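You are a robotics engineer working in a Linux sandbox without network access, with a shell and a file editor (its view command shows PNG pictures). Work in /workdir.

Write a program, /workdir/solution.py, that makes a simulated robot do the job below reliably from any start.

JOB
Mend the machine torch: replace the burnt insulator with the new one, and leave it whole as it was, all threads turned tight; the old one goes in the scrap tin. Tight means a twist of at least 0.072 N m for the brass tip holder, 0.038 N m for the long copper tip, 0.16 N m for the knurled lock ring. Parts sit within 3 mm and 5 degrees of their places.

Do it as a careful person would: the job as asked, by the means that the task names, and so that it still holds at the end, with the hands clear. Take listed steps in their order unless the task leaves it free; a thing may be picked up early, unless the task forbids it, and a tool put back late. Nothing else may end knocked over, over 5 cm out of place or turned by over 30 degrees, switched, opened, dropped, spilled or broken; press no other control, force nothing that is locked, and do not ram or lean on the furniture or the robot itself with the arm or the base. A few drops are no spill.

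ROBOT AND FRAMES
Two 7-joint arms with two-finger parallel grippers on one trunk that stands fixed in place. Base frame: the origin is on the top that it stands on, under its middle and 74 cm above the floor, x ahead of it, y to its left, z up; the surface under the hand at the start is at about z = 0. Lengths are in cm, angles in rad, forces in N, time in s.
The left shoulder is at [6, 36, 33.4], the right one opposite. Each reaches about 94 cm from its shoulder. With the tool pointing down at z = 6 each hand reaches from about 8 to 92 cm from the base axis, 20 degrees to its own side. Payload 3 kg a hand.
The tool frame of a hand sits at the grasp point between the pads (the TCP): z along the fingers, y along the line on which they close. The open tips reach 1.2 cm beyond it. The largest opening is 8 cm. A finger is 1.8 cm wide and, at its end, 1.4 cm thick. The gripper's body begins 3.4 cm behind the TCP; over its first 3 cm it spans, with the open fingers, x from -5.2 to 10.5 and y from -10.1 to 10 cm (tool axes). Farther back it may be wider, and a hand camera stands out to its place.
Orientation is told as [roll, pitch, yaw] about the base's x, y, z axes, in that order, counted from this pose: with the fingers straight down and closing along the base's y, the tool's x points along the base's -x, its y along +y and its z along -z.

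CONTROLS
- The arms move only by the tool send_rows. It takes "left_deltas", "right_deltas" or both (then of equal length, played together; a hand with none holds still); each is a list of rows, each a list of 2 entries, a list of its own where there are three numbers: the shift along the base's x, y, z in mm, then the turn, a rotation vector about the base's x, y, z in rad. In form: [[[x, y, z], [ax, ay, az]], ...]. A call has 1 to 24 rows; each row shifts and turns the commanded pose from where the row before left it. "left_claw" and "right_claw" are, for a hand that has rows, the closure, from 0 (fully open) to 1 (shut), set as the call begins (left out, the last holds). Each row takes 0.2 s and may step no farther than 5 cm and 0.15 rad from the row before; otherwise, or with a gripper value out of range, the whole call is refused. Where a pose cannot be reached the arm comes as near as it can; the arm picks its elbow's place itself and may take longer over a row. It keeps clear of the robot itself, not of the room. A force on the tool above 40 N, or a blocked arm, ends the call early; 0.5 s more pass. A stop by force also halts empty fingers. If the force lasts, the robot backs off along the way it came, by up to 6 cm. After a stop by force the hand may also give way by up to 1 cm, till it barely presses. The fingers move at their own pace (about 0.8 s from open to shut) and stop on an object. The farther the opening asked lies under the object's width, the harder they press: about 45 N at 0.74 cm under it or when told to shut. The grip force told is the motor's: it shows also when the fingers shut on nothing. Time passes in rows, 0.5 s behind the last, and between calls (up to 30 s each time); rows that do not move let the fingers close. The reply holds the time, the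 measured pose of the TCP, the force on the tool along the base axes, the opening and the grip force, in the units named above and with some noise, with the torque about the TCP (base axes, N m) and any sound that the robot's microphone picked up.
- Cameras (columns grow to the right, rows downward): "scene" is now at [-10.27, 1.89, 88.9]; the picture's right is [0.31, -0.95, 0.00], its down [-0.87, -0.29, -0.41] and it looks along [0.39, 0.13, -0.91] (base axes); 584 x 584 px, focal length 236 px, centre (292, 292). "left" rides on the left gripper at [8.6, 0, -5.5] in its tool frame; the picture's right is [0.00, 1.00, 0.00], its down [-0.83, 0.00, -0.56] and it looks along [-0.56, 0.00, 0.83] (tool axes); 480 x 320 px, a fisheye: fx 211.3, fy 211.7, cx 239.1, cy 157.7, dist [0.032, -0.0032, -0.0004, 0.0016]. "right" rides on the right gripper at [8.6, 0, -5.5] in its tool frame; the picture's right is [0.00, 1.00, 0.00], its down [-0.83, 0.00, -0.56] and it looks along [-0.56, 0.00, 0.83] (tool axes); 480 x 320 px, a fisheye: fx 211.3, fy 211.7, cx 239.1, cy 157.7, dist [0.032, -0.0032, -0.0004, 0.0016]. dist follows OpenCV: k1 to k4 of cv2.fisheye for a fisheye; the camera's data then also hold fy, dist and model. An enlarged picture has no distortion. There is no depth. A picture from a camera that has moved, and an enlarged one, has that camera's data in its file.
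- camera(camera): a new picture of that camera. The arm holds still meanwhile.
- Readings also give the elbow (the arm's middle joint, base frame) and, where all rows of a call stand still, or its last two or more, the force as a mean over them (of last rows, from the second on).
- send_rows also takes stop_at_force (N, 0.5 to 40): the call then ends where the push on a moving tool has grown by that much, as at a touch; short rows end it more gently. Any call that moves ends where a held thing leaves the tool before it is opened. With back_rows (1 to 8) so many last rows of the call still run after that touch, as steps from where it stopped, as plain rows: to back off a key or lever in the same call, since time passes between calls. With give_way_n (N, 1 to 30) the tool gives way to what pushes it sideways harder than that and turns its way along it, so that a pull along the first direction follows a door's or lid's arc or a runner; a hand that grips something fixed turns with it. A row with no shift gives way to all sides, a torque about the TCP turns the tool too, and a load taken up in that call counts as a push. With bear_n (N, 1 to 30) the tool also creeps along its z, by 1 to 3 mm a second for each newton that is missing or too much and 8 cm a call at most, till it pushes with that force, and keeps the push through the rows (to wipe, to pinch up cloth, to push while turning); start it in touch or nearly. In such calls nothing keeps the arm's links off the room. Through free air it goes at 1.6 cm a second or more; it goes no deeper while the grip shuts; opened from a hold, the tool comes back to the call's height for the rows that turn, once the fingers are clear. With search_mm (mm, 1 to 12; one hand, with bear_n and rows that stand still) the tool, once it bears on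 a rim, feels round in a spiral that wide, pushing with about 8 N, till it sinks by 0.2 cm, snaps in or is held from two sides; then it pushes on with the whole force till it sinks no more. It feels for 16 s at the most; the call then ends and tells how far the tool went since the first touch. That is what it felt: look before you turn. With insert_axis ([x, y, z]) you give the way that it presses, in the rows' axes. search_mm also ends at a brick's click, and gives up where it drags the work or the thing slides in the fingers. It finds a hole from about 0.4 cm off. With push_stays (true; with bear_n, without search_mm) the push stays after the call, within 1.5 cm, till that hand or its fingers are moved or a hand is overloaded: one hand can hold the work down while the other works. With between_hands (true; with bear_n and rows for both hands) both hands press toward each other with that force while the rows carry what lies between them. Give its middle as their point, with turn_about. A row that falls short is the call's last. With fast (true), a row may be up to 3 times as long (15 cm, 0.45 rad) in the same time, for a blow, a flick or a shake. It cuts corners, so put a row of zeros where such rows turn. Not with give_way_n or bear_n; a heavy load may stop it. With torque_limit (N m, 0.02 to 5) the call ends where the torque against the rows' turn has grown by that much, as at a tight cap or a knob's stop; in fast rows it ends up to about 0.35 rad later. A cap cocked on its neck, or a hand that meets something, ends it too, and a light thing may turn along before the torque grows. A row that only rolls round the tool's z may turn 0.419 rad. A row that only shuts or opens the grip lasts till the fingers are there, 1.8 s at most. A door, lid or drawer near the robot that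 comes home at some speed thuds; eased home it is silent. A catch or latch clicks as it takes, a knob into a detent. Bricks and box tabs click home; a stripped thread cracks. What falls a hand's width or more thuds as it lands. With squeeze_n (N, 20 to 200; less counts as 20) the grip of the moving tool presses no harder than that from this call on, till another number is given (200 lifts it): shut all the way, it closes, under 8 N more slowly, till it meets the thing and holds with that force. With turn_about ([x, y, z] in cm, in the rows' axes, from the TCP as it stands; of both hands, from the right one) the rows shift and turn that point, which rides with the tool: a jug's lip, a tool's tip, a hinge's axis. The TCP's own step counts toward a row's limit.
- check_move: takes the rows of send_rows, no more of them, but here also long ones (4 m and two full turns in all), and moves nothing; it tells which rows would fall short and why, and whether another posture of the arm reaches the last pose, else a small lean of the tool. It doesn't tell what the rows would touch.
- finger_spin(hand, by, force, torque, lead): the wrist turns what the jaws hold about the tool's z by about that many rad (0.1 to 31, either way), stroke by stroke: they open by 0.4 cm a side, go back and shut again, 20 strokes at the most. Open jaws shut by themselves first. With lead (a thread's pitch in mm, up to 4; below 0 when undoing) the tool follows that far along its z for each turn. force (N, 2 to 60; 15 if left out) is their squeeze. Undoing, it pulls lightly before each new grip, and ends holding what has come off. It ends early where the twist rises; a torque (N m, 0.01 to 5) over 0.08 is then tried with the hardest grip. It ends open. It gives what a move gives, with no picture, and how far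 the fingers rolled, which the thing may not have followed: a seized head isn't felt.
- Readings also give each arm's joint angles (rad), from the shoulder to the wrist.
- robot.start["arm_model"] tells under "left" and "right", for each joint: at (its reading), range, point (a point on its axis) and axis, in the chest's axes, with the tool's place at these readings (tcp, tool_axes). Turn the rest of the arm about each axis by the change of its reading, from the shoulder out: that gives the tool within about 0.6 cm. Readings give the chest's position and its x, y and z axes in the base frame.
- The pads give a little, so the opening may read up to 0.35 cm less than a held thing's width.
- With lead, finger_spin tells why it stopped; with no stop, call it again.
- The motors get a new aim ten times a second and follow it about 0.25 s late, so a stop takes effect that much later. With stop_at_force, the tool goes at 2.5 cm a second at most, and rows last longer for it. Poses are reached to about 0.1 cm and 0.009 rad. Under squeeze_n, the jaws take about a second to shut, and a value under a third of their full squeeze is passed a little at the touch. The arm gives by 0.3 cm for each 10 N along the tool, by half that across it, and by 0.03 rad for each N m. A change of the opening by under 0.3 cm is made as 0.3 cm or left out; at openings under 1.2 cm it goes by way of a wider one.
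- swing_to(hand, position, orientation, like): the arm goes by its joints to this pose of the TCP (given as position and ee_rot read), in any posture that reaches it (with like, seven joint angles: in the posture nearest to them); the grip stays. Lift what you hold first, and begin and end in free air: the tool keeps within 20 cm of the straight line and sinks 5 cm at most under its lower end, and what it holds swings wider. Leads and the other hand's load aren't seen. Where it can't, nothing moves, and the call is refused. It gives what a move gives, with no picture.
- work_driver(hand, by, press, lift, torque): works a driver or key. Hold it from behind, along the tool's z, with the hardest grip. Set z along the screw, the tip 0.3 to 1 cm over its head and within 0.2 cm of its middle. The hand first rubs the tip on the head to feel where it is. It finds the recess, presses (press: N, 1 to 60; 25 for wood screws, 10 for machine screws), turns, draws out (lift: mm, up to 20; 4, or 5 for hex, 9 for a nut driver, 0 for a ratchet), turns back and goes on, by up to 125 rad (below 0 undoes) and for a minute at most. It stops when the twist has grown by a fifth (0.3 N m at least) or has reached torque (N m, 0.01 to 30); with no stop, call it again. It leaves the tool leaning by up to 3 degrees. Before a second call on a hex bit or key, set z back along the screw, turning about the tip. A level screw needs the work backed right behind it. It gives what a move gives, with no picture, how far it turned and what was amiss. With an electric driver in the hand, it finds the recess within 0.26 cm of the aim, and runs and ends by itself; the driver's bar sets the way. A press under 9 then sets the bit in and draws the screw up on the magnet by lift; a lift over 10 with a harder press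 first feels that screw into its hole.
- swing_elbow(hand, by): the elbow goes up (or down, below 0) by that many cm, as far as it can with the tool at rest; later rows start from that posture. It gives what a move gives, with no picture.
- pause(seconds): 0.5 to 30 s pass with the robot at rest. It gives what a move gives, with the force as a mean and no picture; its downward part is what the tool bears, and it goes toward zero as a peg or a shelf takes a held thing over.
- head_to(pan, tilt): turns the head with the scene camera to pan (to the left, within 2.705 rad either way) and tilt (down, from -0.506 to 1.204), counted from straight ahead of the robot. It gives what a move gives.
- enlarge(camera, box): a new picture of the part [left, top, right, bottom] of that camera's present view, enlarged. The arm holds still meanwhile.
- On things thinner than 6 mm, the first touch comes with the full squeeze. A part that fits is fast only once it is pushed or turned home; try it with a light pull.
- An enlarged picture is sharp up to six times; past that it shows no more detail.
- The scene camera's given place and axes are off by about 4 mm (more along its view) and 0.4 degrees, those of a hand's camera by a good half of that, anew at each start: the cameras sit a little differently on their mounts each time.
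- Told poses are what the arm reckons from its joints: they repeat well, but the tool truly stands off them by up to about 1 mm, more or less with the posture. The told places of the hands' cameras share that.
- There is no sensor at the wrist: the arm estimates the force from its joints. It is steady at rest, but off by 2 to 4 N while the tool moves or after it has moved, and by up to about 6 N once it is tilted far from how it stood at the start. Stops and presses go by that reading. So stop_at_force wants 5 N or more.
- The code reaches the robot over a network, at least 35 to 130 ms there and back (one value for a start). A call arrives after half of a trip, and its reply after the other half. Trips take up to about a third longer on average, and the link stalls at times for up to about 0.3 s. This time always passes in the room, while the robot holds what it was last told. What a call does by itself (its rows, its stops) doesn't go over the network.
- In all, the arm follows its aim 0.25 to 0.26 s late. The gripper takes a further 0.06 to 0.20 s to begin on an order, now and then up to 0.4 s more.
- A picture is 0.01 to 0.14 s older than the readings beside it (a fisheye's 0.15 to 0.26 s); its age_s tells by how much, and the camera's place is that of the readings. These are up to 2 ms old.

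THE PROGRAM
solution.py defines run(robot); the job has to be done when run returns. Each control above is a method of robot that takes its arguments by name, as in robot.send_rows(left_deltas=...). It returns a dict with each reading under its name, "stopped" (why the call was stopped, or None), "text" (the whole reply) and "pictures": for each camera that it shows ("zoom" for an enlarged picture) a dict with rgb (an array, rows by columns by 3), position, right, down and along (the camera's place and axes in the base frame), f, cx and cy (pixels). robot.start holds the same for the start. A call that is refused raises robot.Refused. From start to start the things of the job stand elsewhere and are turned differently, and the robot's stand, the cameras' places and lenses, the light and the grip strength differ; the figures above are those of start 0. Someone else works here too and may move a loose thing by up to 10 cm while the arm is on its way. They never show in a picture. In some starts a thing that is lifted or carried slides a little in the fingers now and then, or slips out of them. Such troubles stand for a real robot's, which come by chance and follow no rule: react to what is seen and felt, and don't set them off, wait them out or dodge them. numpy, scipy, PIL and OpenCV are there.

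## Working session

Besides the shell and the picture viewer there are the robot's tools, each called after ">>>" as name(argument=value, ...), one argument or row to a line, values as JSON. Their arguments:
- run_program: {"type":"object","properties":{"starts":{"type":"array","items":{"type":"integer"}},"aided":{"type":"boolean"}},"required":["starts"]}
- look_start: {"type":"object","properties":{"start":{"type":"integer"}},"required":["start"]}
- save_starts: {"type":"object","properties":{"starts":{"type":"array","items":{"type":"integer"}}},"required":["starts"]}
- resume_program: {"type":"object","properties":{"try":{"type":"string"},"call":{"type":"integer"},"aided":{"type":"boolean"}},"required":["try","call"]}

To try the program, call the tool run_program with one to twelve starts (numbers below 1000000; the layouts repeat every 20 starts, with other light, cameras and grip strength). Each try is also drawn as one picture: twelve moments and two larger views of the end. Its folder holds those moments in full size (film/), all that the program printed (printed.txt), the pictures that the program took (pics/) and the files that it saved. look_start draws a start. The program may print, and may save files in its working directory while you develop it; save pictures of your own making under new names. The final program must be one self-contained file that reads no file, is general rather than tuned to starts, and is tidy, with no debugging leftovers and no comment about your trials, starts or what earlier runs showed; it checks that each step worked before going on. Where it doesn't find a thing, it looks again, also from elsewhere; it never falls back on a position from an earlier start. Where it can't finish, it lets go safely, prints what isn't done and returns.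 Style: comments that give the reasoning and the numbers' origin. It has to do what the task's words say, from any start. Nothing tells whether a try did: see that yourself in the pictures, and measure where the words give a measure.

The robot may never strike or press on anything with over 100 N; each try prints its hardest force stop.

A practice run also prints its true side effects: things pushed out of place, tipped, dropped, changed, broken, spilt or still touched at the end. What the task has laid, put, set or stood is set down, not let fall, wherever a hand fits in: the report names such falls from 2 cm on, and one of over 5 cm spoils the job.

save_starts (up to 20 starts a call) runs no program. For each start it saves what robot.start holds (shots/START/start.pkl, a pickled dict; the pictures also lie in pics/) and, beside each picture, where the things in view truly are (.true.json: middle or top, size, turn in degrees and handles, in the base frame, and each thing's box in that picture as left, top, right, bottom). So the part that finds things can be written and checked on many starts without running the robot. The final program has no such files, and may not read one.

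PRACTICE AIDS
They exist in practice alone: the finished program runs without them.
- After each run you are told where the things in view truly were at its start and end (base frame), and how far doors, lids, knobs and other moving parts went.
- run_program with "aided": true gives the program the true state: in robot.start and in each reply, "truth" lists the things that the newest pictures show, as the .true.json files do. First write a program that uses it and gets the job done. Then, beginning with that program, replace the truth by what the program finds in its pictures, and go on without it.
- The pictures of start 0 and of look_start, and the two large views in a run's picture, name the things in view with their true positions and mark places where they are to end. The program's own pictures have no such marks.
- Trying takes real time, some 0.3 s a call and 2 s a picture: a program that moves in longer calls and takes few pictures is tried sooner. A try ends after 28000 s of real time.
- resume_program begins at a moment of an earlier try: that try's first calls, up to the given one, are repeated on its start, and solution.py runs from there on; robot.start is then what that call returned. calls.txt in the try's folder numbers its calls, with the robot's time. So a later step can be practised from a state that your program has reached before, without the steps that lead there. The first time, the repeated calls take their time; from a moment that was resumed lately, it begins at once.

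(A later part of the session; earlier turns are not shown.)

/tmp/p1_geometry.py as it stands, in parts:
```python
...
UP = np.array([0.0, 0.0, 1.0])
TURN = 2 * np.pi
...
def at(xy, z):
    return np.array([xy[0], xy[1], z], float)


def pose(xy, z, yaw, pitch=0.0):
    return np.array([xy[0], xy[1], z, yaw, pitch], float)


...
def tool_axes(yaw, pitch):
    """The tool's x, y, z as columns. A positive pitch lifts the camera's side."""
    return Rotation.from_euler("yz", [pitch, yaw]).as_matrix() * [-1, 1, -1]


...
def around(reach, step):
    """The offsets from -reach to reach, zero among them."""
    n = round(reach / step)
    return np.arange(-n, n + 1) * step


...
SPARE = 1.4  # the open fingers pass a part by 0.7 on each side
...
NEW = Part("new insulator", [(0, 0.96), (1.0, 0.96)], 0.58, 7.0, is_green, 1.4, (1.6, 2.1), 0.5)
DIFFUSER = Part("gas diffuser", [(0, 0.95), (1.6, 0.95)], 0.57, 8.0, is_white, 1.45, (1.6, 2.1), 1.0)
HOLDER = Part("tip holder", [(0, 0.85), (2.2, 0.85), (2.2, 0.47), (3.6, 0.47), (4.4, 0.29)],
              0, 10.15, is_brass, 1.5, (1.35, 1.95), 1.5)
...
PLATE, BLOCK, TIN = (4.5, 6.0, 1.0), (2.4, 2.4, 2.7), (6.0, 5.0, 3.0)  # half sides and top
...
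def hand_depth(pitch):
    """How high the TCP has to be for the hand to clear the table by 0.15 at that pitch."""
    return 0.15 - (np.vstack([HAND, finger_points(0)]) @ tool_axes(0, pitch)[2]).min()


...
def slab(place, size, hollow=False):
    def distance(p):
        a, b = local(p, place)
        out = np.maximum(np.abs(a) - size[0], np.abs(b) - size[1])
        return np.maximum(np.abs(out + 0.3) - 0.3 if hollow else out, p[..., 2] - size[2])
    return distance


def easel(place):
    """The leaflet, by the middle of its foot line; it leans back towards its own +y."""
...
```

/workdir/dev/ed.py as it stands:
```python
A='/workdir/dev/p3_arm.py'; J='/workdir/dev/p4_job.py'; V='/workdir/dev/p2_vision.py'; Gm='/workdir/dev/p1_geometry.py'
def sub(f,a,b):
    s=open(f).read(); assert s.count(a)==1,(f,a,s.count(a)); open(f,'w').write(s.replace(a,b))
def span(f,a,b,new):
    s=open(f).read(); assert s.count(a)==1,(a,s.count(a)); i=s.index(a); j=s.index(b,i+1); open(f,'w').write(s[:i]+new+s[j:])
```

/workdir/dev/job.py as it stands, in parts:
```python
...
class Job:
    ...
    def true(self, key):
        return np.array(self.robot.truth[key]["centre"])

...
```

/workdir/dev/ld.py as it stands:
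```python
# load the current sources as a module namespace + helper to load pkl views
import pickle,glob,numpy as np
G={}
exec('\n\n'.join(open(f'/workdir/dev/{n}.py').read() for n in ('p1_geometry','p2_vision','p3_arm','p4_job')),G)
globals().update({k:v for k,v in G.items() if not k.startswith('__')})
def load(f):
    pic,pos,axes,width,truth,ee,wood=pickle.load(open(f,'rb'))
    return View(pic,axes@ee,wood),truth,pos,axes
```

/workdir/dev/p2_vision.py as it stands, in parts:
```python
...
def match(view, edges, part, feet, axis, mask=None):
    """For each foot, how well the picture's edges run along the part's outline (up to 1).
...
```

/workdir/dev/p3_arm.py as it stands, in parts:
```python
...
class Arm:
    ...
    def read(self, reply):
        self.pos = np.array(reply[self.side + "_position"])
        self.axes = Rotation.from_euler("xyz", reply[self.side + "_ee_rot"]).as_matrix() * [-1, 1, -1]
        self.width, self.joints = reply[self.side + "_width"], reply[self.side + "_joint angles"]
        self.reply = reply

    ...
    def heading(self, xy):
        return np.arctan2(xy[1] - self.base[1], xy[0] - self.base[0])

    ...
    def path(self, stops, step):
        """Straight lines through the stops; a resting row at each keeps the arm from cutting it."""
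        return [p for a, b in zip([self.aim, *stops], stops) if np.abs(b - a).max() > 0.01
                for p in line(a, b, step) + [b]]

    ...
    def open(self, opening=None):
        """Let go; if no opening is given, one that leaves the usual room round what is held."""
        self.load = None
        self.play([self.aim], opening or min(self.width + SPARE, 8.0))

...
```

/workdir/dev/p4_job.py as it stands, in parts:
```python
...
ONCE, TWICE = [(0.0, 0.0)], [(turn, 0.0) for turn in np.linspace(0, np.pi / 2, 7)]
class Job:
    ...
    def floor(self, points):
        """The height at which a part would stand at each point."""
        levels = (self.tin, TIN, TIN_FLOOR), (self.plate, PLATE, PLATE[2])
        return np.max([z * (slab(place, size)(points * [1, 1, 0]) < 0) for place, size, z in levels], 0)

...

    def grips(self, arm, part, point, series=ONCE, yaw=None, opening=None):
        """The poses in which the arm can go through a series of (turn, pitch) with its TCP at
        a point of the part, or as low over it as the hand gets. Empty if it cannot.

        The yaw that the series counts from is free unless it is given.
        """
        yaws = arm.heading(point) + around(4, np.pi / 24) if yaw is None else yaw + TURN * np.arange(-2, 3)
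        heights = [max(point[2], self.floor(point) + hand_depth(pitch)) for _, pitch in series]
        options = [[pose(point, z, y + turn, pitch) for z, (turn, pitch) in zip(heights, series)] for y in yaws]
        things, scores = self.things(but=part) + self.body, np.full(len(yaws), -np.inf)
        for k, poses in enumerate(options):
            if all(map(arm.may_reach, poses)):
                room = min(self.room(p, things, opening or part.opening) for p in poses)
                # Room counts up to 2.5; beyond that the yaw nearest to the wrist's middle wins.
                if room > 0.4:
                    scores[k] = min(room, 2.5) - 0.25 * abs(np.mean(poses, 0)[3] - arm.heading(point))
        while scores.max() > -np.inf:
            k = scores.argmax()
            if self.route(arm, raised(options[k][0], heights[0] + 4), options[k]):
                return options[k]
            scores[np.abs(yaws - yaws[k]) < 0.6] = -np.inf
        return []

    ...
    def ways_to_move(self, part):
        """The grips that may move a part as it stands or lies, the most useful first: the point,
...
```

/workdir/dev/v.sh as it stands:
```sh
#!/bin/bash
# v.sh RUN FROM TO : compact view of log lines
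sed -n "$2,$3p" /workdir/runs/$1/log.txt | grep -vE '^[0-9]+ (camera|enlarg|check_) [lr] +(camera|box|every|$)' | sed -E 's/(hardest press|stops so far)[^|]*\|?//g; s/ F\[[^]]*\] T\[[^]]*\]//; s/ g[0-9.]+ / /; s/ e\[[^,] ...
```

```bash
cd /workdir && python - <<'P'
import re,glob,numpy as np
for f in sorted(glob.glob('runs/0[23]*/log.txt')):
    L=open(f).read().split('\n'); tr={}; pend=None
    for i,l in enumerate(L):
        for m in re.finditer(r'(\w+)\[([-\d.]+),([-\d.]+),([-\d.]+)\] y(-?\d+) t(\d+)',l): tr[m[1]]=np.array([float(v) for v in m.groups()[1:]])
        if l.startswith('# SLIP nozzle'): pend=l[14:]
        if pend and re.match(r'# >> (put_on|take_off|lift_off|insist|move)',l):
            print(f.split('/')[1],pend,'noz',tr['noz'][[0,1,2,4]],'ring-noz',(tr['ring']-tr['noz'])[:3].round(1),tr['ring'][4]); pend=None
P
```

```text
027_start60 [32.  -2.  18.1 -1.   0. ] noz [32.  -2.   9.8  0. ] ring-noz [ 0.   0.  -3.5] 0.0
027_start62 [27.1 -7.1 20.  -1.1  0. ] noz [27.  -7.   9.8  0. ] ring-noz [ 0.   0.  -3.5] 0.0
027_start66 [ 26.9 -12.   19.1  -1.2   0. ] noz [ 27.  -12.    9.8   0. ] ring-noz [ 0.   0.  -3.5] 0.0
027_start69 [32.1 -2.  20.  -1.   0. ] noz [32.  -2.   9.8  0. ] ring-noz [ 0.   0.  -3.5] 0.0
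027_start74 [32.  -7.1 25.9 -1.   0. ] noz [32.  -7.   9.8  0. ] ring-noz [ 0.   0.  -3.5] 0.0
027_start78 [27.   3.1 18.1 -1.   0. ] noz [27.   3.   9.8  0. ] ring-noz [ 0.   0.  -3.5] 0.0
033_start24 [31.2 -3.2 27.   0.6  0. ] noz [31.  -5.1  4.4  0. ] ring-noz [ 0.   0.  -3.5] 0.0
033_start28 [18.  11.  21.9  0.9  0. ] noz [17.6 11.1  4.4  0. ] ring-noz [ 0.   0.  -3.5] 0.0
033_start31 [44.   6.  27.  -1.6  0. ] noz [44.1  5.9  4.4  0. ] ring-noz [ 0.1  0.  -3.5] 0.0
033_start31 [44.1  5.9 19.2  0.1  0. ] noz [42.2  0.7  1.5 96. ] ring-noz [0.8 3.3 0.4] 90.0
033_start32 [40.   4.  27.  -1.5  0. ] noz [40.1  4.   4.4  0. ] ring-noz [ 0.   0.  -3.5] 0.0
033_start33 [25.5 -9.5 27.  -1.6  0. ] noz [ 23.4 -10.5   4.4   0. ] ring-noz [ 0.   0.  -3.5] 0.0
033_start33 [ 30.  -21.   15.   -1.3   0. ] noz [ 30.1 -21.1   4.4   0. ] ring-noz [ 0.   0.  -3.5] 0.0
033_start35 [31.   7.  16.9 -1.6  0. ] noz [31.   7.   4.4  0. ] ring-noz [ 0.1 -0.1 -3.5] 0.0
033_start35 [27.  -7.  27.  -1.1  0. ] noz [27.  -7.   9.8  0. ] ring-noz [ 0.   0.  -3.5] 0.0
033_start39 [20.3 -6.4 27.  -3.2  0. ] noz [ 24.2 -11.    1.5  96. ] ring-noz [-2.2  2.1  0.4] 90.0
033_start39 [ 25.5 -11.1  15.1  -2.9   0.1] noz [ 25.6 -11.5   1.5  95. ] ring-noz [-3.6 -1.7  0.4] 90.0
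033_start48 [32.  8. 27.  1.  0.] noz [32.   8.   9.8  0. ] ring-noz [ 0.   0.  -3.5] 0.0
035_start44 [30.3  3.7 27.   1.3  0. ] noz [ 30.9 -15.6   1.5  89. ] ring-noz [-0.9  3.1  0.4] 90.0
```

>>> run_program(
  starts=[24,28,48,38,32,36,31,40,41,42,43,46],
  aided=true,
)

```text
start 24: the program ran to its end; ended at 936 s after 665 calls; force stops 0; side effects: tr burnt was dropped, not set down; picture: runs/036_start24/film.png
truly, at the start (base frame, cm): new insulator middle [16.3, 5.0, 0.5], turned 64.0 degrees; long copper nozzle middle [32.0, 8.0, 9.8], turned -90.0 degrees; long copper tip middle [32.0, 8.0, 12.5], turned -90.0 degrees; knurled lock ring middle [32.0, 8.0, 5.4], turned -90.0 degrees; scrap tin top [26.5, 26.5, 0.4], turned -70.0 degrees; torch leaflet middle [55.2, 3.8, 13.3], turned -93.0 degrees; scrap tin middle [26.5, 26.5, 1.5], turned -70.0 degrees
truly, at the end (base frame, cm): new insulator middle [32.0, 8.0, 7.5], turned -123.0 degrees; gas diffuser middle [14.0, 6.3, 0.9], turned -60.0 degrees; long copper nozzle middle [40.1, -7.6, 1.5], turned -105.0 degrees; brass tip holder middle [22.5, -4.0, 0.8], turned 145.0 degrees; long copper tip middle [23.6, -2.5, 0.8], turned 145.0 degrees; knurled lock ring middle [36.2, -6.4, 1.9], turned 78.0 degrees; burnt insulator middle [26.4, 26.6, 0.9], turned -101.0 degrees; scrap tin top [26.5, 26.5, 0.4], turned -70.0 degrees; scrap tin middle [26.5, 26.5, 1.5], turned -70.0 degrees; mug middle [66.0, 56.0, 4.8], turned 50.0 degrees; torch leaflet middle [55.2, 3.8, 13.3], turned -93.0 degrees
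Stopped, as the right arm has no free way to [ 54. -42.  38.]. Not done: fit the gas diffuser, fit the tip holder, tighten the tip holder, tighten the tip, fit the nozzle, tighten the lock ring, clear the hands.

start 28: the program ran to its end; ended at 1370 s after 788 calls; force stops 0; side effects: tr burnt was dropped, not set down; picture: runs/036_start28/film.png
truly, at the start (base frame, cm): new insulator middle [33.6, -18.9, 0.5], turned 87.0 degrees; long copper nozzle middle [32.0, 8.0, 9.8], turned -90.0 degrees; long copper tip middle [32.0, 8.0, 12.5], turned -90.0 degrees; knurled lock ring middle [32.0, 8.0, 5.4], turned -90.0 degrees; scrap tin top [36.0, 23.0, 0.4], turned -121.0 degrees; torch leaflet middle [62.1, 13.0, 13.3], turned -102.0 degrees; mug middle [66.0, 56.0, 4.8], turned 50.0 degrees
truly, at the end (base frame, cm): new insulator middle [32.0, 8.0, 7.5], turned -89.0 degrees; long copper nozzle middle [32.0, 8.0, 9.8], turned -123.0 degrees; knurled lock ring middle [32.0, 8.0, 5.4], turned -81.0 degrees; burnt insulator middle [36.3, 23.1, 0.9], turned -34.0 degrees; scrap tin top [36.0, 23.0, 0.4], turned -121.0 degrees; mug middle [66.0, 56.0, 4.8], turned 50.0 degrees; torch leaflet middle [62.1, 13.0, 13.3], turned -102.0 degrees
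The torch is mended and tight, and the burnt insulator is in the tin.

start 48: the program ran to its end; ended at 1312 s after 1184 calls; force stops 0; side effects: tr burnt was dropped, not set down; picture: runs/036_start48/film.png
truly, at the start (base frame, cm): new insulator middle [33.6, -18.9, 0.5], turned 87.0 degrees; long copper nozzle middle [32.0, 8.0, 9.8], turned -90.0 degrees; long copper tip middle [32.0, 8.0, 12.5], turned -90.0 degrees; knurled lock ring middle [32.0, 8.0, 5.4], turned -90.0 degrees; scrap tin top [36.0, 23.0, 0.4], turned -121.0 degrees; torch leaflet middle [62.1, 13.0, 13.3], turned -102.0 degrees; scrap tin middle [36.0, 23.0, 1.5], turned -121.0 degrees; mug middle [66.0, 56.0, 4.8], turned 50.0 degrees
truly, at the end (base frame, cm): new insulator middle [33.6, -18.9, 0.5], turned 87.0 degrees; gas diffuser middle [37.0, -4.3, 0.8], turned -168.0 degrees; long copper nozzle middle [29.6, -4.3, 1.4], turned -122.0 degrees; brass tip holder middle [23.1, 9.8, 1.1], turned 21.0 degrees; long copper tip middle [23.1, 9.8, 3.0], turned 21.0 degrees; knurled lock ring middle [26.1, -1.8, 1.9], turned -128.0 degrees; burnt insulator middle [32.3, 15.0, 0.9], turned -9.0 degrees; scrap tin top [36.0, 23.0, 0.4], turned -121.0 degrees; mug middle [66.0, 56.0, 4.8], turned 50.0 degrees; torch leaflet middle [62.1, 13.0, 13.3], turned -102.0 degrees
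Stopped, as the right hand cannot get at the burnt insulator. Not done: scrap the burnt insulator, fit the new insulator, fit the gas diffuser, fit the tip holder, tighten the tip holder, tighten the tip, fit the nozzle, tighten the lock ring, clear the hands.

start 38: the program ran to its end; ended at 1464 s after 900 calls; force stops 0; side effects: none; picture: runs/036_start38/film.png
truly, at the start (base frame, cm): new insulator middle [22.4, -12.4, 0.5], turned 76.0 degrees; long copper nozzle middle [27.0, 3.0, 9.8], turned -90.0 degrees; long copper tip middle [27.0, 3.0, 12.5], turned -90.0 degrees; knurled lock ring middle [27.0, 3.0, 5.4], turned -90.0 degrees; scrap tin top [25.4, 32.1, 0.4], turned -53.0 degrees; torch leaflet middle [53.9, -10.0, 13.3], turned -75.0 degrees; mug middle [61.0, 51.0, 4.8], turned 50.0 degrees; scrap tin middle [25.4, 32.1, 1.5], turned -53.0 degrees
truly, at the end (base frame, cm): gas diffuser middle [27.0, 3.0, 8.8], turned -153.0 degrees; long copper nozzle middle [27.0, 3.0, 9.8], turned 175.0 degrees; brass tip holder middle [27.0, 3.0, 10.7], turned 132.0 degrees; long copper tip middle [27.0, 3.0, 12.5], turned 132.0 degrees; knurled lock ring middle [27.0, 3.0, 5.4], turned -149.0 degrees; burnt insulator middle [25.5, 32.3, 0.9], turned -149.0 degrees; scrap tin top [25.4, 32.1, 0.4], turned -53.0 degrees; mug middle [61.0, 51.0, 4.8], turned 50.0 degrees; torch leaflet middle [53.9, -10.0, 13.3], turned -75.0 degrees
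The torch is mended and tight, and the burnt insulator is in the tin.

start 32: the program ran to its end; ended at 1025 s after 706 calls; force stops 0; side effects: none; picture: runs/036_start32/film.png
truly, at the start (base frame, cm): new insulator middle [31.3, -15.4, 0.5], turned -176.0 degrees; long copper nozzle middle [27.0, -2.0, 9.8], turned -90.0 degrees; long copper tip middle [27.0, -2.0, 12.5], turned -90.0 degrees; knurled lock ring middle [27.0, -2.0, 5.4], turned -90.0 degrees; scrap tin top [28.6, 17.0, 0.4], turned -57.0 degrees; torch leaflet middle [55.3, -11.2, 13.3], turned -106.0 degrees; mug middle [61.0, 46.0, 4.8], turned 50.0 degrees; scrap tin middle [28.6, 17.0, 1.5], turned -57.0 degrees
truly, at the end (base frame, cm): new insulator middle [27.0, -2.0, 7.5], turned -31.0 degrees; gas diffuser middle [34.8, 8.7, 0.8], turned -155.0 degrees; long copper nozzle middle [37.8, 9.0, 1.5], turned -158.0 degrees; brass tip holder middle [23.0, -15.0, 1.1], turned -177.0 degrees; long copper tip middle [23.0, -15.0, 3.0], turned -177.0 degrees; knurled lock ring middle [39.2, 6.0, 1.9], turned -154.0 degrees; burnt insulator middle [28.3, 17.0, 0.9], turned -158.0 degrees; scrap tin top [28.6, 17.0, 0.4], turned -57.0 degrees; mug middle [61.0, 46.0, 4.8], turned 50.0 degrees; torch leaflet middle [55.3, -11.2, 13.3], turned -106.0 degrees
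Stopped, as the left hand cannot get at the gas diffuser. Not done: fit the gas diffuser, fit the tip holder, tighten the tip holder, tighten the tip, fit the nozzle, tighten the lock ring, clear the hands.

start 36: the program ran to its end; ended at 859 s after 548 calls; force stops 0; side effects: tr burnt was dropped, not set down; picture: runs/036_start36/film.png
truly, at the start (base frame, cm): new insulator middle [25.2, -22.7, 0.5], turned -105.0 degrees; long copper nozzle middle [32.0, -12.0, 9.8], turned -90.0 degrees; long copper tip middle [32.0, -12.0, 12.5], turned -90.0 degrees; knurled lock ring middle [32.0, -12.0, 5.4], turned -90.0 degrees; scrap tin top [21.8, 13.0, 0.4], turned -90.0 degrees; torch leaflet middle [51.7, -4.0, 13.3], turned -90.0 degrees
truly, at the end (base frame, cm): new insulator middle [25.2, -22.7, 0.5], turned -105.0 degrees; gas diffuser middle [25.6, -11.4, 3.0], turned -165.0 degrees; long copper nozzle middle [33.0, 2.0, 4.4], turned -149.0 degrees; brass tip holder middle [25.5, -11.5, 1.1], turned -144.0 degrees; long copper tip middle [25.5, -11.5, 3.0], turned -144.0 degrees; knurled lock ring middle [32.9, 2.0, 0.9], turned -125.0 degrees; burnt insulator middle [27.6, -8.7, 1.3], turned -107.0 degrees; scrap tin top [21.8, 13.0, 0.4], turned -90.0 degrees; mug middle [66.0, 36.0, 4.8], turned 50.0 degrees
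Stopped, as the gas diffuser is not where it was. Not done: scrap the burnt insulator, fit the new insulator, fit the gas diffuser, fit the tip holder, tighten the tip holder, tighten the tip, fit the nozzle, tighten the lock ring, clear the hands.

start 31: the program ran to its end; ended at 1183 s after 688 calls; force stops 0; side effects: none; picture: runs/036_start31/film.png
truly, at the start (base frame, cm): new insulator middle [29.8, -18.3, 0.5], turned -86.0 degrees; long copper nozzle middle [32.0, -2.0, 9.8], turned -90.0 degrees; long copper tip middle [32.0, -2.0, 12.5], turned -90.0 degrees; knurled lock ring middle [32.0, -2.0, 5.4], turned -90.0 degrees; scrap tin top [22.0, 12.1, 0.4], turned -126.0 degrees; mug middle [66.0, 46.0, 4.8], turned 50.0 degrees; torch leaflet middle [59.6, -3.8, 13.3], turned -108.0 degrees
truly, at the end (base frame, cm): gas diffuser middle [32.0, -2.0, 8.8], turned -137.0 degrees; long copper nozzle middle [32.0, -2.0, 9.8], turned -172.0 degrees; brass tip holder middle [32.0, -2.0, 10.7], turned 174.0 degrees; long copper tip middle [32.0, -2.0, 12.5], turned 174.0 degrees; knurled lock ring middle [32.0, -2.0, 5.4], turned -172.0 degrees; burnt insulator middle [22.2, 11.8, 0.9], turned -168.0 degrees; scrap tin top [22.0, 12.1, 0.4], turned -126.0 degrees; mug middle [66.0, 46.0, 4.8], turned 50.0 degrees
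The torch is mended and tight, and the burnt insulator is in the tin.

start 40: the program ran to its end; ended at 1264 s after 703 calls; force stops 0; side effects: tr burnt was dropped, not set down; picture: runs/036_start40/film.png
truly, at the start (base frame, cm): new insulator middle [19.9, -12.7, 0.5], turned 115.0 degrees; long copper nozzle middle [32.0, -2.0, 9.8], turned -90.0 degrees; long copper tip middle [32.0, -2.0, 12.5], turned -90.0 degrees; knurled lock ring middle [32.0, -2.0, 5.4], turned -90.0 degrees; scrap tin top [37.6, 26.0, 0.4], turned -59.0 degrees; torch leaflet middle [52.7, -10.3, 13.3], turned -73.0 degrees; scrap tin middle [37.6, 26.0, 1.5], turned -59.0 degrees; mug middle [66.0, 46.0, 4.8], turned 50.0 degrees
truly, at the end (base frame, cm): gas diffuser middle [32.1, -2.0, 8.8], turned 178.0 degrees; long copper nozzle middle [32.0, -2.0, 9.8], turned 169.0 degrees; brass tip holder middle [32.0, -2.0, 10.7], turned 100.0 degrees; long copper tip middle [32.0, -2.0, 12.5], turned 100.0 degrees; knurled lock ring middle [32.0, -2.0, 5.4], turned -149.0 degrees; burnt insulator middle [37.9, 25.7, 0.9], turned -38.0 degrees; scrap tin top [37.6, 26.0, 0.4], turned -59.0 degrees; mug middle [66.0, 46.0, 4.8], turned 50.0 degrees; torch leaflet middle [52.7, -10.3, 13.3], turned -73.0 degrees; scrap tin middle [37.6, 26.0, 1.5], turned -59.0 degrees
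The torch is mended and tight, and the burnt insulator is in the tin.

start 41: the program ran to its end; ended at 913 s after 584 calls; force stops 0; side effects: none; picture: runs/036_start41/film.png
truly, at the start (base frame, cm): new insulator middle [40.5, -11.5, 0.5], turned 62.0 degrees; long copper nozzle middle [32.0, -12.0, 9.8], turned -90.0 degrees; long copper tip middle [32.0, -12.0, 12.5], turned -90.0 degrees; knurled lock ring middle [32.0, -12.0, 5.4], turned -90.0 degrees; scrap tin top [44.1, 7.6, 0.4], turned -56.0 degrees; torch leaflet middle [56.8, -24.0, 13.3], turned -96.0 degrees; scrap tin middle [44.1, 7.6, 1.5], turned -56.0 degrees; mug middle [66.0, 36.0, 4.8], turned 50.0 degrees
truly, at the end (base frame, cm): new insulator middle [32.0, -12.1, 7.5], turned 126.0 degrees; gas diffuser middle [32.0, -12.0, 8.8], turned 26.0 degrees; long copper nozzle middle [31.9, 1.8, 4.4], turned -153.0 degrees; brass tip holder middle [26.4, -11.5, 1.1], turned -135.0 degrees; long copper tip middle [26.4, -11.5, 3.0], turned -135.0 degrees; knurled lock ring middle [31.9, 1.8, 0.9], turned -153.0 degrees; burnt insulator middle [44.6, 7.2, 0.9], turned -28.0 degrees; scrap tin top [44.1, 7.6, 0.4], turned -56.0 degrees; torch leaflet middle [56.8, -24.0, 13.3], turned -96.0 degrees; mug middle [66.0, 36.0, 4.8], turned 50.0 degrees
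Stopped, as the left hand cannot get at the tip holder. Not done: fit the tip holder, tighten the tip holder, tighten the tip, fit the nozzle, tighten the lock ring, clear the hands.

start 42: the program ran to its end; ended at 1405 s after 841 calls; force stops 0; side effects: tr burnt was dropped, not set down; picture: runs/036_start42/film.png
truly, at the start (base frame, cm): new insulator middle [11.0, -12.4, 0.5], turned 93.0 degrees; long copper nozzle middle [27.0, -7.0, 9.8], turned -90.0 degrees; long copper tip middle [27.0, -7.0, 12.5], turned -90.0 degrees; knurled lock ring middle [27.0, -7.0, 5.4], turned -90.0 degrees; scrap tin top [31.2, 7.7, 0.4], turned -104.0 degrees; torch leaflet middle [55.0, -14.9, 13.3], turned -79.0 degrees; mug middle [61.0, 41.0, 4.8], turned 50.0 degrees
truly, at the end (base frame, cm): gas diffuser middle [27.0, -7.0, 8.8], turned -119.0 degrees; long copper nozzle middle [27.0, -7.0, 9.8], turned 180.0 degrees; brass tip holder middle [27.0, -7.0, 10.7], turned 167.0 degrees; long copper tip middle [27.0, -7.0, 12.5], turned 167.0 degrees; knurled lock ring middle [27.0, -7.0, 5.4], turned -82.0 degrees; burnt insulator middle [30.7, 5.7, 0.9], turned -71.0 degrees; scrap tin top [31.2, 7.7, 0.4], turned -104.0 degrees; mug middle [61.0, 41.0, 4.8], turned 50.0 degrees; torch leaflet middle [55.0, -14.9, 13.3], turned -79.0 degrees
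The torch is mended and tight, and the burnt insulator is in the tin.

start 43: the program ran to its end; ended at 842 s after 558 calls; force stops 0; side effects: tr burnt was dropped, not set down; picture: runs/036_start43/film.png
truly, at the start (base frame, cm): new insulator middle [37.3, -1.1, 0.5], turned 19.0 degrees; long copper nozzle middle [32.0, -12.0, 9.8], turned -90.0 degrees; long copper tip middle [32.0, -12.0, 12.5], turned -90.0 degrees; knurled lock ring middle [32.0, -12.0, 5.4], turned -90.0 degrees; scrap tin top [25.8, 12.4, 0.4], turned -96.0 degrees; torch leaflet middle [56.1, -7.7, 13.3], turned -100.0 degrees; mug middle [66.0, 36.0, 4.8], turned 50.0 degrees
truly, at the end (base frame, cm): new insulator middle [40.0, -0.1, 0.5], turned -65.0 degrees; gas diffuser middle [38.1, 6.9, 0.8], turned -116.0 degrees; long copper nozzle middle [17.9, -12.0, 4.4], turned 138.0 degrees; brass tip holder middle [38.6, 14.1, 1.1], turned 5.0 degrees; long copper tip middle [38.6, 14.1, 3.0], turned 5.0 degrees; knurled lock ring middle [17.9, -12.0, 0.9], turned 138.0 degrees; burnt insulator middle [30.5, -6.4, 1.3], turned 165.0 degrees; scrap tin top [25.8, 12.4, 0.4], turned -96.0 degrees; mug middle [66.0, 36.0, 4.8], turned 50.0 degrees
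Stopped, as the right hand cannot get at the burnt insulator. Not done: scrap the burnt insulator, fit the new insulator, fit the gas diffuser, fit the tip holder, tighten the tip holder, tighten the tip, fit the nozzle, tighten the lock ring, clear the hands.

start 46: the program ran to its end; ended at 1698 s after 1334 calls; force stops 4, the hardest at 48 N; side effects: none; picture: runs/036_start46/film.png
truly, at the start (base frame, cm): new insulator middle [32.1, -21.9, 0.5], turned -70.0 degrees; long copper nozzle middle [27.0, -12.0, 9.8], turned -90.0 degrees; long copper tip middle [27.0, -12.0, 12.5], turned -90.0 degrees; knurled lock ring middle [27.0, -12.0, 5.4], turned -90.0 degrees; scrap tin top [22.7, 15.4, 0.4], turned -107.0 degrees; torch leaflet middle [57.3, -9.0, 13.3], turned -94.0 degrees; mug middle [61.0, 36.0, 4.8], turned 50.0 degrees
truly, at the end (base frame, cm): new insulator middle [27.0, -12.0, 7.5], turned 152.0 degrees; gas diffuser middle [27.0, -12.0, 8.8], turned 133.0 degrees; long copper nozzle middle [40.0, 7.6, 4.4], turned 180.0 degrees; brass tip holder middle [21.1, 1.4, 0.8], turned -111.0 degrees; long copper tip middle [20.5, -0.3, 0.8], turned -177.0 degrees; knurled lock ring middle [39.9, 7.6, 0.9], turned -175.0 degrees; burnt insulator middle [22.9, 15.6, 0.9], turned -136.0 degrees; scrap tin top [22.7, 15.4, 0.4], turned -107.0 degrees; mug middle [61.0, 36.0, 4.8], turned 50.0 degrees; torch leaflet middle [57.3, -9.0, 13.3], turned -94.0 degrees
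Stopped, as the right arm did not get to [33.  1.  5.] (stopped in row 16 (right hand): the force on the tool passed its limit at 47 N (the readings are from after the stop); the commanded pose is now the measured one). Not done: fit the tip holder, tighten the tip holder, tighten the tip, fit the nozzle, tighten the lock ring, clear the hands.
```

```bash
cd /workdir; n=$(grep -n 'SLIP' runs/036_start24/log.txt | tail -1 | cut -d: -f1); tail -n +$n runs/036_start24/log.txt | grep -nE '^# (!!|SLIP|>> (pick|park|move|untw))' | head -12 | cut -c1-130; m=$(grep -n '!! .*no free way' runs/036_start24/log.txt | head -1 | cut -d: -f1); W=200 dev/v.sh 036_start24 $((m-22)) $((m)) | cut -c1-170
```

```text
1:# SLIP gas diffuser [25.3  8.8 39.4 -0.  -0.5]
4:# !! set_down Setback the gas diffuser has slipped out of the fingers
5:# !! park Setback the gas diffuser has slipped out of the fingers
6:# !! move Setback the gas diffuser has slipped out of the fingers
7:# !! put_on Setback the gas diffuser has slipped out of the fingers
18:# !! recover Setback the right arm has no free way to [ 54. -42.  38.]
28:# !! recover Setback the right arm has no free way to [ 54. -42.  38.]
38:# !! recover Setback the right arm has no free way to [ 54. -42.  38.]
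48:# !! recover Setback the right arm has no free way to [ 54. -42.  38.]
58:# !! recover Setback the right arm has no free way to [ 54. -42.  38.]
68:# !! recover Setback the right arm has no free way to [ 54. -42.  38.]
78:# !! recover Setback the right arm has no free way to [ 54. -42.  38.]
# grips r gas [18.0,11.0,0.6] ((0.00,0.96)) -> ([18.0,11.0,1.75,1.32,0.96])
# >> set_down r [18.0,11.0,1.75,1.32,0.96]
# >> lift_elbow
601 swing_ r t921.6 p[25.28,8.76,39.44] (-0.526 -0.009) w1.87 E[3,-36,66] Q[1.1,-0.3,0.2,2.3,-0.5,1.0,1.5] ELB
# SLIP gas diffuser [25.3 8.8 39.4 -0. -0.5]
603 r t923.2 p[23.36,9.39,31.84] (-0.128 0.344) w2.38 E[6,-34,66] Q[1.2,-0.2,0.1,2.4,-0.1,0.9,0.9] heard: thud dif[14.0,6.3,0.9] y-60 t90
604 r t924.8 p[23.34,9.38,31.87] (-0.129 0.344) w0.0 E[6,-34,66] Q[1.2,-0.2,0.1,2.4,-0.1,0.9,1.0] squeeze_n=22 
# !! set_down Setback the gas diffuser has slipped out of the fingers
# !! park Setback the gas diffuser has slipped out of the fingers
# !! move Setback the gas diffuser has slipped out of the fingers
# !! put_on Setback the gas diffuser has slipped out of the fingers
# >> recover gas
605 r t925.8 p[23.34,9.38,31.87] (-0.129 0.344) w1.4 E[6,-34,66] Q[1.2,-0.2,0.1,2.4,-0.1,0.9,1.0] 
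# WALL [23.34,9.36,31.86,0.34,-0.13] [54.0,-42.0,38.0,0.0,0.0] -46.4 -44.2
# WALL [23.34,9.36,31.86,0.34,-0.13] [54.0,-42.0,38.0,0.0,0.0] -45.7 -44.2
# WALL [23.34,9.36,31.86,0.34,-0.13] [54.0,-42.0,38.0,0.0,0.0] -48.1 -44.2
# WALL [23.34,9.36,31.86,0.34,-0.13] [54.0,-42.0,38.0,0.0,0.0] -46.2 -44.2
# !! recover Setback the right arm has no free way to [ 54. -42. 38.]
```

```bash
cd /workdir && n=$(grep -n 'SLIP' runs/036_start46/log.txt | tail -1 | cut -d: -f1); tail -n +$n runs/036_start46/log.txt | grep -nE '^# (!! put|SLIP|>> (pick|park|move|untw))' | head -22 | cut -c1-130; m=$(grep -n 'passed its limit' runs/036_start46/log.txt | head -1 | cut -d: -f1); W=200 dev/v.sh 036_start46 $((m-14)) $((m)) | cut -c1-190
```

```text
1:# SLIP nozzle [37.   4.5 11.4 -1.1  0. ]
7:# !! put_on Setback the nozzle has slipped out of the fingers
148:# >> move tip l
160:# >> pick l tip ([27.96,-1.74,1.35,-1.45,0.0]) (4.00,4.70)
169:# >> park l l ((0.00,0.00),(1.57,-0.52)) 0.85
286:# >> move tip l
292:# >> pick l tip ([20.79,1.07,1.64,0.53,-0.52]) None
303:# >> park l l ((0.00,1.03)) 2.00
307:# >> untwist
319:# !! put_on Setback the left arm did not get to [33.  1.  5.] (stopped in row 16 (left hand): the force on the tool passed its
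323:# >> park l l
341:# >> pick l tip L[21.0,1.0,1.5,-1.95,0.0]
348:# !! put_on Setback the tip holder is not where it was
392:# >> move tip l
399:# >> pick l tip ([21.45,1.5,1.35,-1.91,0.0]) None
408:# >> park l l ((0.00,0.00),(0.00,-0.52)) 0.85
524:# >> move tip l
536:# >> pick r tip ([21.16,0.68,1.64,0.56,-0.52]) None
546:# >> park r l ((0.00,1.03)) 2.00
550:# >> untwist
563:# !! put_on Setback the right arm did not get to [33.  1.  5.] (stopped in row 16 (right hand): the force on the tool passed i
567:# >> park r r
825 l t1143.7 p[20.8,1.08,13.49] (-0.523 0.531) w1.76 E[-9,25,60] Q[-0.2,-0.6,1.6,2.7,0.1,0.6,1.8] hol[21.8,1.7,12.7] y-165 t91
# ELBOW l err 4.7 margin inf 4
# >> park l l ((0.00,1.03)) 2.00
# grips l tip [21.0,1.0,2.0] ((0.00,1.03)) -> ()
# >> lift_elbow
826 swing_ l t1144.9 p[20.8,1.08,13.49] (-0.523 0.529) w1.76 E[-4,26,63] Q[-0.2,-0.4,1.6,2.7,-0.2,0.6,2.1] ELB
# >> untwist
827 l t1147.4 p[20.82,1.14,39.54] (-0.52 0.536) w1.76 E[-14,37,60] Q[0.4,-0.8,0.9,2.4,0.0,1.3,1.6] hol[21.9,1.8,38.7] y157 t90
# ELBOW l err 2.8 margin inf 10
828 swing_ l t1149.2 p[20.85,1.1,39.54] (-0.518 0.534) w1.76 E[-2,41,65] Q[1.0,-0.5,0.4,2.4,-0.3,1.4,1.9] 
# grips l tip [33.0,1.0,2.0] ((0.00,1.03)) -> ([33.0,1.0,2.19,0.79,1.03])
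# >> set_down l [33.0,1.0,2.19,0.79,1.03]
831 l t1153.1 p[33.25,0.83,9.34] (0.979 0.779) w1.76 E[19,22,60] Q[0.9,0.4,-0.3,2.4,1.3,1.2,0.4] STOP16:the force on the tool passed inoz[40.0,7.6,4.4] y-180 t1 hol[32.7,0.3,8.0] y46 t5
```

```bash
cd /workdir && for s in 41 43 48 32; do echo == $s; n=$(grep -n '>> move' runs/036_start$s/log.txt | tail -4 | head -1 | cut -d: -f1); tail -n +$n runs/036_start$s/log.txt | head -24 | sed -E 's/# grips (.) [a-z]* (\[[^]]*\]) \(\(0.00,/\1 /; s/ None//g; s/^[0-9]+ check_/ck/; s/row [0-9]+//; s/would fall short//' | cut -c1-75 | tr '\n' ';' | cut -c1-700; echo; done; python - <<'P'
import json
print([ (t['name'],t.get('centre'),t.get('size')) for t in json.load(open(__import__('glob').glob('/workdir/shots/1/*scene.true.json')[0] if __import__('glob').glob('/workdir/shots/1/*scene.true.json') else __import__('glob').glob('/workdir/shots/1/pics/*scene.true.json')[0]))][:3])
P
```

```text
== 41
# >> move tip l;l 0.00)) -> ();r 0.00)) -> ();l 0.44)) -> ();r 0.44)) -> ();l -0.26)) -> ();r -0.26)) -> ();l -0.52)) -> ();r -0.52)) -> ();l 0.87)) -> ();r 0.87)) -> ();# !! put_on Setback the left hand cannot get at the tip holder;# >> recover tip;ck l  every row is in reach ;527 send_r l t851.9 p[54.01,42.06,37.96] e[0.0,0.003,0.0] F[-3.3,-2.3,0.8] ;# >> lift_elbow;528 swing_ l t853.7 p[54.01,42.01,37.97] e[0.0,0.003,0.0] F[-1.1,-2.0,-0.2];ck l  every row is in reach ;530 send_r l t857.9 p[31.85,-11.98,17.53] e[0.002,-0.005,-1.073] F[-2.0,-2.;531 enlarg l camera=left box=[192, 125, 295, 227]  ;# level tip [31.96,-11.93] -> (9.84,0.12);ck l  every row is in reach ;533 send_r l t860.5 p[31.

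== 43
# >> move burnt r;r 0.00)) -> ();l 0.00)) -> ();r 0.44)) -> ();l 0.44)) -> ();r -0.26)) -> ();l -0.26)) -> ();r -0.52)) -> ();l -0.52)) -> ();r 0.87)) -> ();l 0.87)) -> ();# !! scrap Setback the right hand cannot get at the burnt insulator;# >> recover burnt;ck r  every row is in reach ;ck r  every row is in reach ;# >> lift_elbow;484 swing_ l t771.1 p[53.99,42.05,38.01] e[0.004,0.0,-0.001] F[-1.2,2.5,0.4;ck l  every row is in reach ;486 send_r l t775.5 p[32.05,-12.06,13.45] e[-0.007,0.0,-1.073] F[-1.4,2.9,0;487 enlarg l camera=left box=[200, 123, 281, 204]  ;# level burnt [32.06,-11.97] -> (6.15,0.40);ck l  every row is in reach ;489 send_r l t778.3 p[32.05,-11.98,13.45] e[-0.004,0.003,-2.0

== 48
# >> move burnt r;r 0.00)) -> ();l 0.00)) -> ();r 0.44)) -> ();l 0.44)) -> ();r -0.26)) -> ();l -0.26)) -> ();r -0.52)) -> ();l -0.52)) -> ();r 0.87)) -> ();l 0.87)) -> ();# !! scrap Setback the right hand cannot get at the burnt insulator;# >> recover burnt;ck r  every row is in reach ;ck r  every row is in reach ;832 send_r r t1031.3 p[31.9,8.06,13.51] e[0.0,0.0,1.033] F[-3.3,-1.3,0.7] T;833 enlarg r camera=right box=[195, 123, 276, 204]  ;# level burnt [31.98,8.02] -> (6.03,0.40);ck r  every row is in reach ;835 send_r r t1033.8 p[31.94,8.03,13.52] e[0.004,-0.002,0.037] F[-3.0,-2.1,;836 enlarg r camera=right box=[198, 125, 278, 205]  ;# level burnt [31.98,8.02] -> (6.00,0.36);ck r  every 

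== 32
# >> move gas l;l 0.00)) -> ();r 0.00)) -> ();l 0.44)) -> ();r 0.44)) -> ();l -0.26)) -> ();r -0.26)) -> ();l -0.52)) -> ();r -0.52)) -> ();l 0.87)) -> ();r 0.87)) -> ();# >> move nozzle l;l -0.52)) 5.16 -> ();r -0.52)) 5.16 -> ();l 0.87)) 2.02 -> ();r 0.87)) 2.02 -> ();l 0.00)) 5.16 -> ();r 0.00)) 5.16 -> ();l 0.00)) 2.02 -> ();r 0.00)) 2.02 -> ();l 0.44)) 5.16 -> ();r 0.44)) 5.16 -> ();l 0.44)) 2.02 -> ();r 0.44)) 2.02 -> ();
Traceback (most recent call last):
  File "<stdin>", line 2, in <module>
TypeError: string indices must be integers, not 'str'
```

```bash
cd /workdir && python - <<'P'
import sys; sys.path.insert(0,'dev')
from ed import *
span(J,'    def grips(self, arm','        while scores.max()','''    def grips(self, arm, part, point, series=ONCE, yaw=None, opening=None, aside=0.0):
        """The poses in which the arm can go through a series of (turn, pitch) with its TCP at
        a point of the part, or as low over it as the hand gets. Empty if it cannot.

        The yaw that the series counts from is free unless it is given.
        With aside the TCP stands that far beside the point, along the pads.
        """
        yaws = arm.heading(point) + around(4, np.pi / 24) if yaw is None else yaw + TURN * np.arange(-2, 3)
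        heights = [max(point[2], self.floor(point) + hand_depth(pitch)) for _, pitch in series]
        options = [[pose(point + aside * tool_axes(y, 0)[:, 0], z, y + turn, pitch)
                    for z, (turn, pitch) in zip(heights, series)] for y in yaws]
        things, scores = self.things(but=part) + self.body, np.full(len(yaws), -np.inf)
        for k, poses in enumerate(options):
            if all(map(arm.may_reach, poses)):
                room = min(self.room(p, things, opening or part.opening) for p in poses)
                # Room counts up to 2.5; beyond that the yaw nearest to the wrist's middle wins.
                if room > 0.4:
                    scores[k] = min(room, 2.5) - 0.25 * abs(np.mean(poses, 0)[3] - arm.heading(point))
''')
P
cat > /tmp/fb.py <<'P'
import sys,re; sys.path.insert(0,'/workdir/dev')
from ld import *
class R: pass
def mk(run):
    L=open(run+'/log.txt').read(); loc=[np.array(eval(m)) for m in re.findall(r'# locate .*-> \((\[[^]]*\])',L)[:3]]
    r=R(); r.start=pickle.load(open('/workdir/shots/0/start.pkl','rb')); j=Job(r); j.leaflet,j.plate,j.tin=loc; j.torch=j.plate[:2]; j.on_torch=set()
    j.route=lambda *a:True; return j
rng=np.random.default_rng(0); runs=sorted(glob.glob('/workdir/runs/036*')); out=[]
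for n in range(int(sys.argv[1])):
    j=mk(runs[n%12]); part=[NEW,DIFFUSER,HOLDER][n%3]; lying=rng.random()<.4
    while True:
        xy=j.torch+rng.normal(0,6,2); a=rng.uniform(0,TURN)
        axis=np.array([np.cos(a),np.sin(a),0]) if lying else UP
        z=j.floor(at(xy,0)); mid=at(xy,z+(part.radius if lying else part.height/2)); foot=mid-axis*part.height/2
        pts=np.linspace(foot+axis*.3,foot+axis*(part.height-.3),5)
        th=[slab(j.plate,BLOCK),slab(j.tin,TIN,True),easel(j.leaflet)]+([slab(j.plate,PLATE)] if z!=1 else [])
        if min(d(pts*[1,1,0]).min() for d in th)>(0.9 if not lying else .7): break
    j.places={part:(foot,axis)}; res=None
    for aside in (0,.55,-.55):
        for point,yaw,pitch,widths,series,hold in j.ways_to_move(part):
            if any(j.grips(arm,part,point,[(0,pitch)],yaw,widths and widths[1]+SPARE,aside) for arm in j.arms): res=aside; break
        if res is not None: break
    out.append((lying,res))
    if res is None: print(part.name[:5],'lying' if lying else 'up',(xy-j.torch).round(1),axis[:2].round(1),z,'tin',round(float(slab(j.tin,TIN)(at(xy,0))),1),'leaf',round(float(easel(j.leaflet)(at(xy,0))),1))
import collections; print(collections.Counter(out))
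P
time python /tmp/fb.py 120
```

```text
new i up [-0.8  3.8] [0. 0.] 1.0 tin 9.2 leaf 13.4
gas d up [2.2 7.8] [0. 0.] 0.0 tin 1.2 leaf 16.5
tip h up [5.4 0.6] [0. 0.] 0.0 tin 20.6 leaf 6.9
new i up [-0.8  4.7] [0. 0.] 1.0 tin 12.6 leaf 6.8
tip h lying [10.8  7.9] [ 0.2 -1. ] 0.0 tin 2.6 leaf 4.3
new i lying [-0.   3.9] [-0.5  0.9] 1.0 tin 13.4 leaf 12.7
gas d lying [2.6 4.2] [0.1 1. ] 1.0 tin 13.8 leaf 16.0
new i lying [0.3 4.1] [-0.9  0.4] 1.0 tin 9.3 leaf 12.4
new i up [3.8 3.5] [0. 0.] 1.0 tin 8.0 leaf 15.7
gas d up [-2.6 -4.4] [0. 0.] 1.0 tin 23.1 leaf 11.4
tip h up [ 1.  -3.5] [0. 0.] 1.0 tin 21.1 leaf 11.6
new i lying [3.  5.9] [-0.1  1. ] 1.0 tin 11.1 leaf 3.3
new i lying [-0.7 -4.8] [0.9 0.5] 1.0 tin 12.5 leaf 17.4
gas d up [ 0.5 -5.1] [0. 0.] 1.0 tin 23.8 leaf 8.6
new i lying [0.3 5.5] [-0.5 -0.9] 1.0 tin 11.8 leaf 12.6
gas d lying [ 3.5 -4. ] [-0.9 -0.5] 1.0 tin 10.7 leaf 13.5
gas d up [ 3.4 -0. ] [0. 0.] 1.0 tin 18.7 leaf 6.1
tip h lying [-3.9  4.1] [-0.4  0.9] 1.0 tin 12.2 leaf 14.1
new i up [ 6.  -0.9] [0. 0.] 0.0 tin 18.5 leaf 2.3
new i up [-4.  1.] [0. 0.] 1.0 tin 10.8 leaf 16.1
gas d lying [-4.2 -2.7] [0.8 0.6] 1.0 tin 13.5 leaf 20.4
tip h up [-0.   4.6] [0. 0.] 1.0 tin 8.4 leaf 16.7
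tip h up [ 0.2 -4.5] [0. 0.] 1.0 tin 21.4 leaf 12.5
gas d lying [-6.  -3.8] [-0.9  0.5] 0.0 tin 23.3 leaf 19.6
new i up [ 3.4 -1.7] [0. 0.] 1.0 tin 18.6 leaf 8.8
new i up [-3.8  0.3] [0. 0.] 1.0 tin 11.4 leaf 15.8
gas d lying [-2.8  7.4] [-0.9 -0.4] 0.0 tin 4.1 leaf 20.8
tip h up [ 1.1 -4.8] [0. 0.] 1.0 tin 14.9 leaf 13.2
new i lying [4.1 2.1] [-0.7  0.8] 1.0 tin 9.3 leaf 15.1
gas d lying [1.8 5.7] [-1.  -0.1] 1.0 tin 12.9 leaf 7.4
new i lying [10.1  3.7] [-0.5  0.8] 0.0 tin 13.1 leaf 3.8
gas d lying [-2.4 -5.3] [-1.   0.1] 1.0 tin 24.3 leaf 19.6
new i up [-2.3 -4.9] [0. 0.] 1.0 tin 16.9 leaf 14.2
tip h up [-2.4  4.4] [0. 0.] 1.0 tin 6.6 leaf 18.6
gas d lying [ 7.  -6.5] [-0.4 -0.9] 0.0 tin 25.2 leaf 2.9
tip h up [ 0.7 -4.8] [0. 0.] 1.0 tin 22.0 leaf 12.1
new i up [-3.5  3.2] [0. 0.] 1.0 tin 15.7 leaf 9.4
gas d lying [-6.6  2.2] [ 0.5 -0.9] 0.0 tin 20.4 leaf 20.7
tip h lying [-2.6  4.6] [-0.5 -0.9] 1.0 tin 6.5 leaf 19.9
new i lying [5.7 3.3] [-1.  -0.2] 0.0 tin 9.2 leaf 13.9
new i up [0.6 3.4] [0. 0.] 1.0 tin 12.1 leaf 5.9
gas d up [2.6 5.1] [0. 0.] 1.0 tin 11.2 leaf 13.0
tip h up [-0.5  4.7] [0. 0.] 1.0 tin 4.7 leaf 14.6
new i lying [ 0.  -4.7] [-0.1  1. ] 1.0 tin 12.8 leaf 16.9
gas d lying [-4.1  6.9] [ 1.  -0.2] 0.0 tin 11.8 leaf 12.6
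gas d lying [ 4.4 -3.1] [ 0.7 -0.7] 1.0 tin 20.2 leaf 13.8
tip h lying [1.7 4.8] [-0.9 -0.4] 1.0 tin 4.1 leaf 16.2
new i up [0.7 5.2] [0. 0.] 1.0 tin 8.4 leaf 12.1
new i lying [-0.6 -4.8] [-0.4 -0.9] 1.0 tin 18.5 leaf 8.9
gas d lying [-6.9 -8.2] [0.6 0.8] 0.0 tin 28.5 leaf 23.4
tip h up [1.7 4.6] [0. 0.] 1.0 tin 4.3 leaf 16.2
Counter({(False, 0): 40, (True, None): 26, (False, None): 25, (True, 0): 20, (True, 0.55): 4, (False, -0.55): 3, (False, 0.55): 2})
real	0m26.480s
user	0m26.357s
sys	0m0.150s
```

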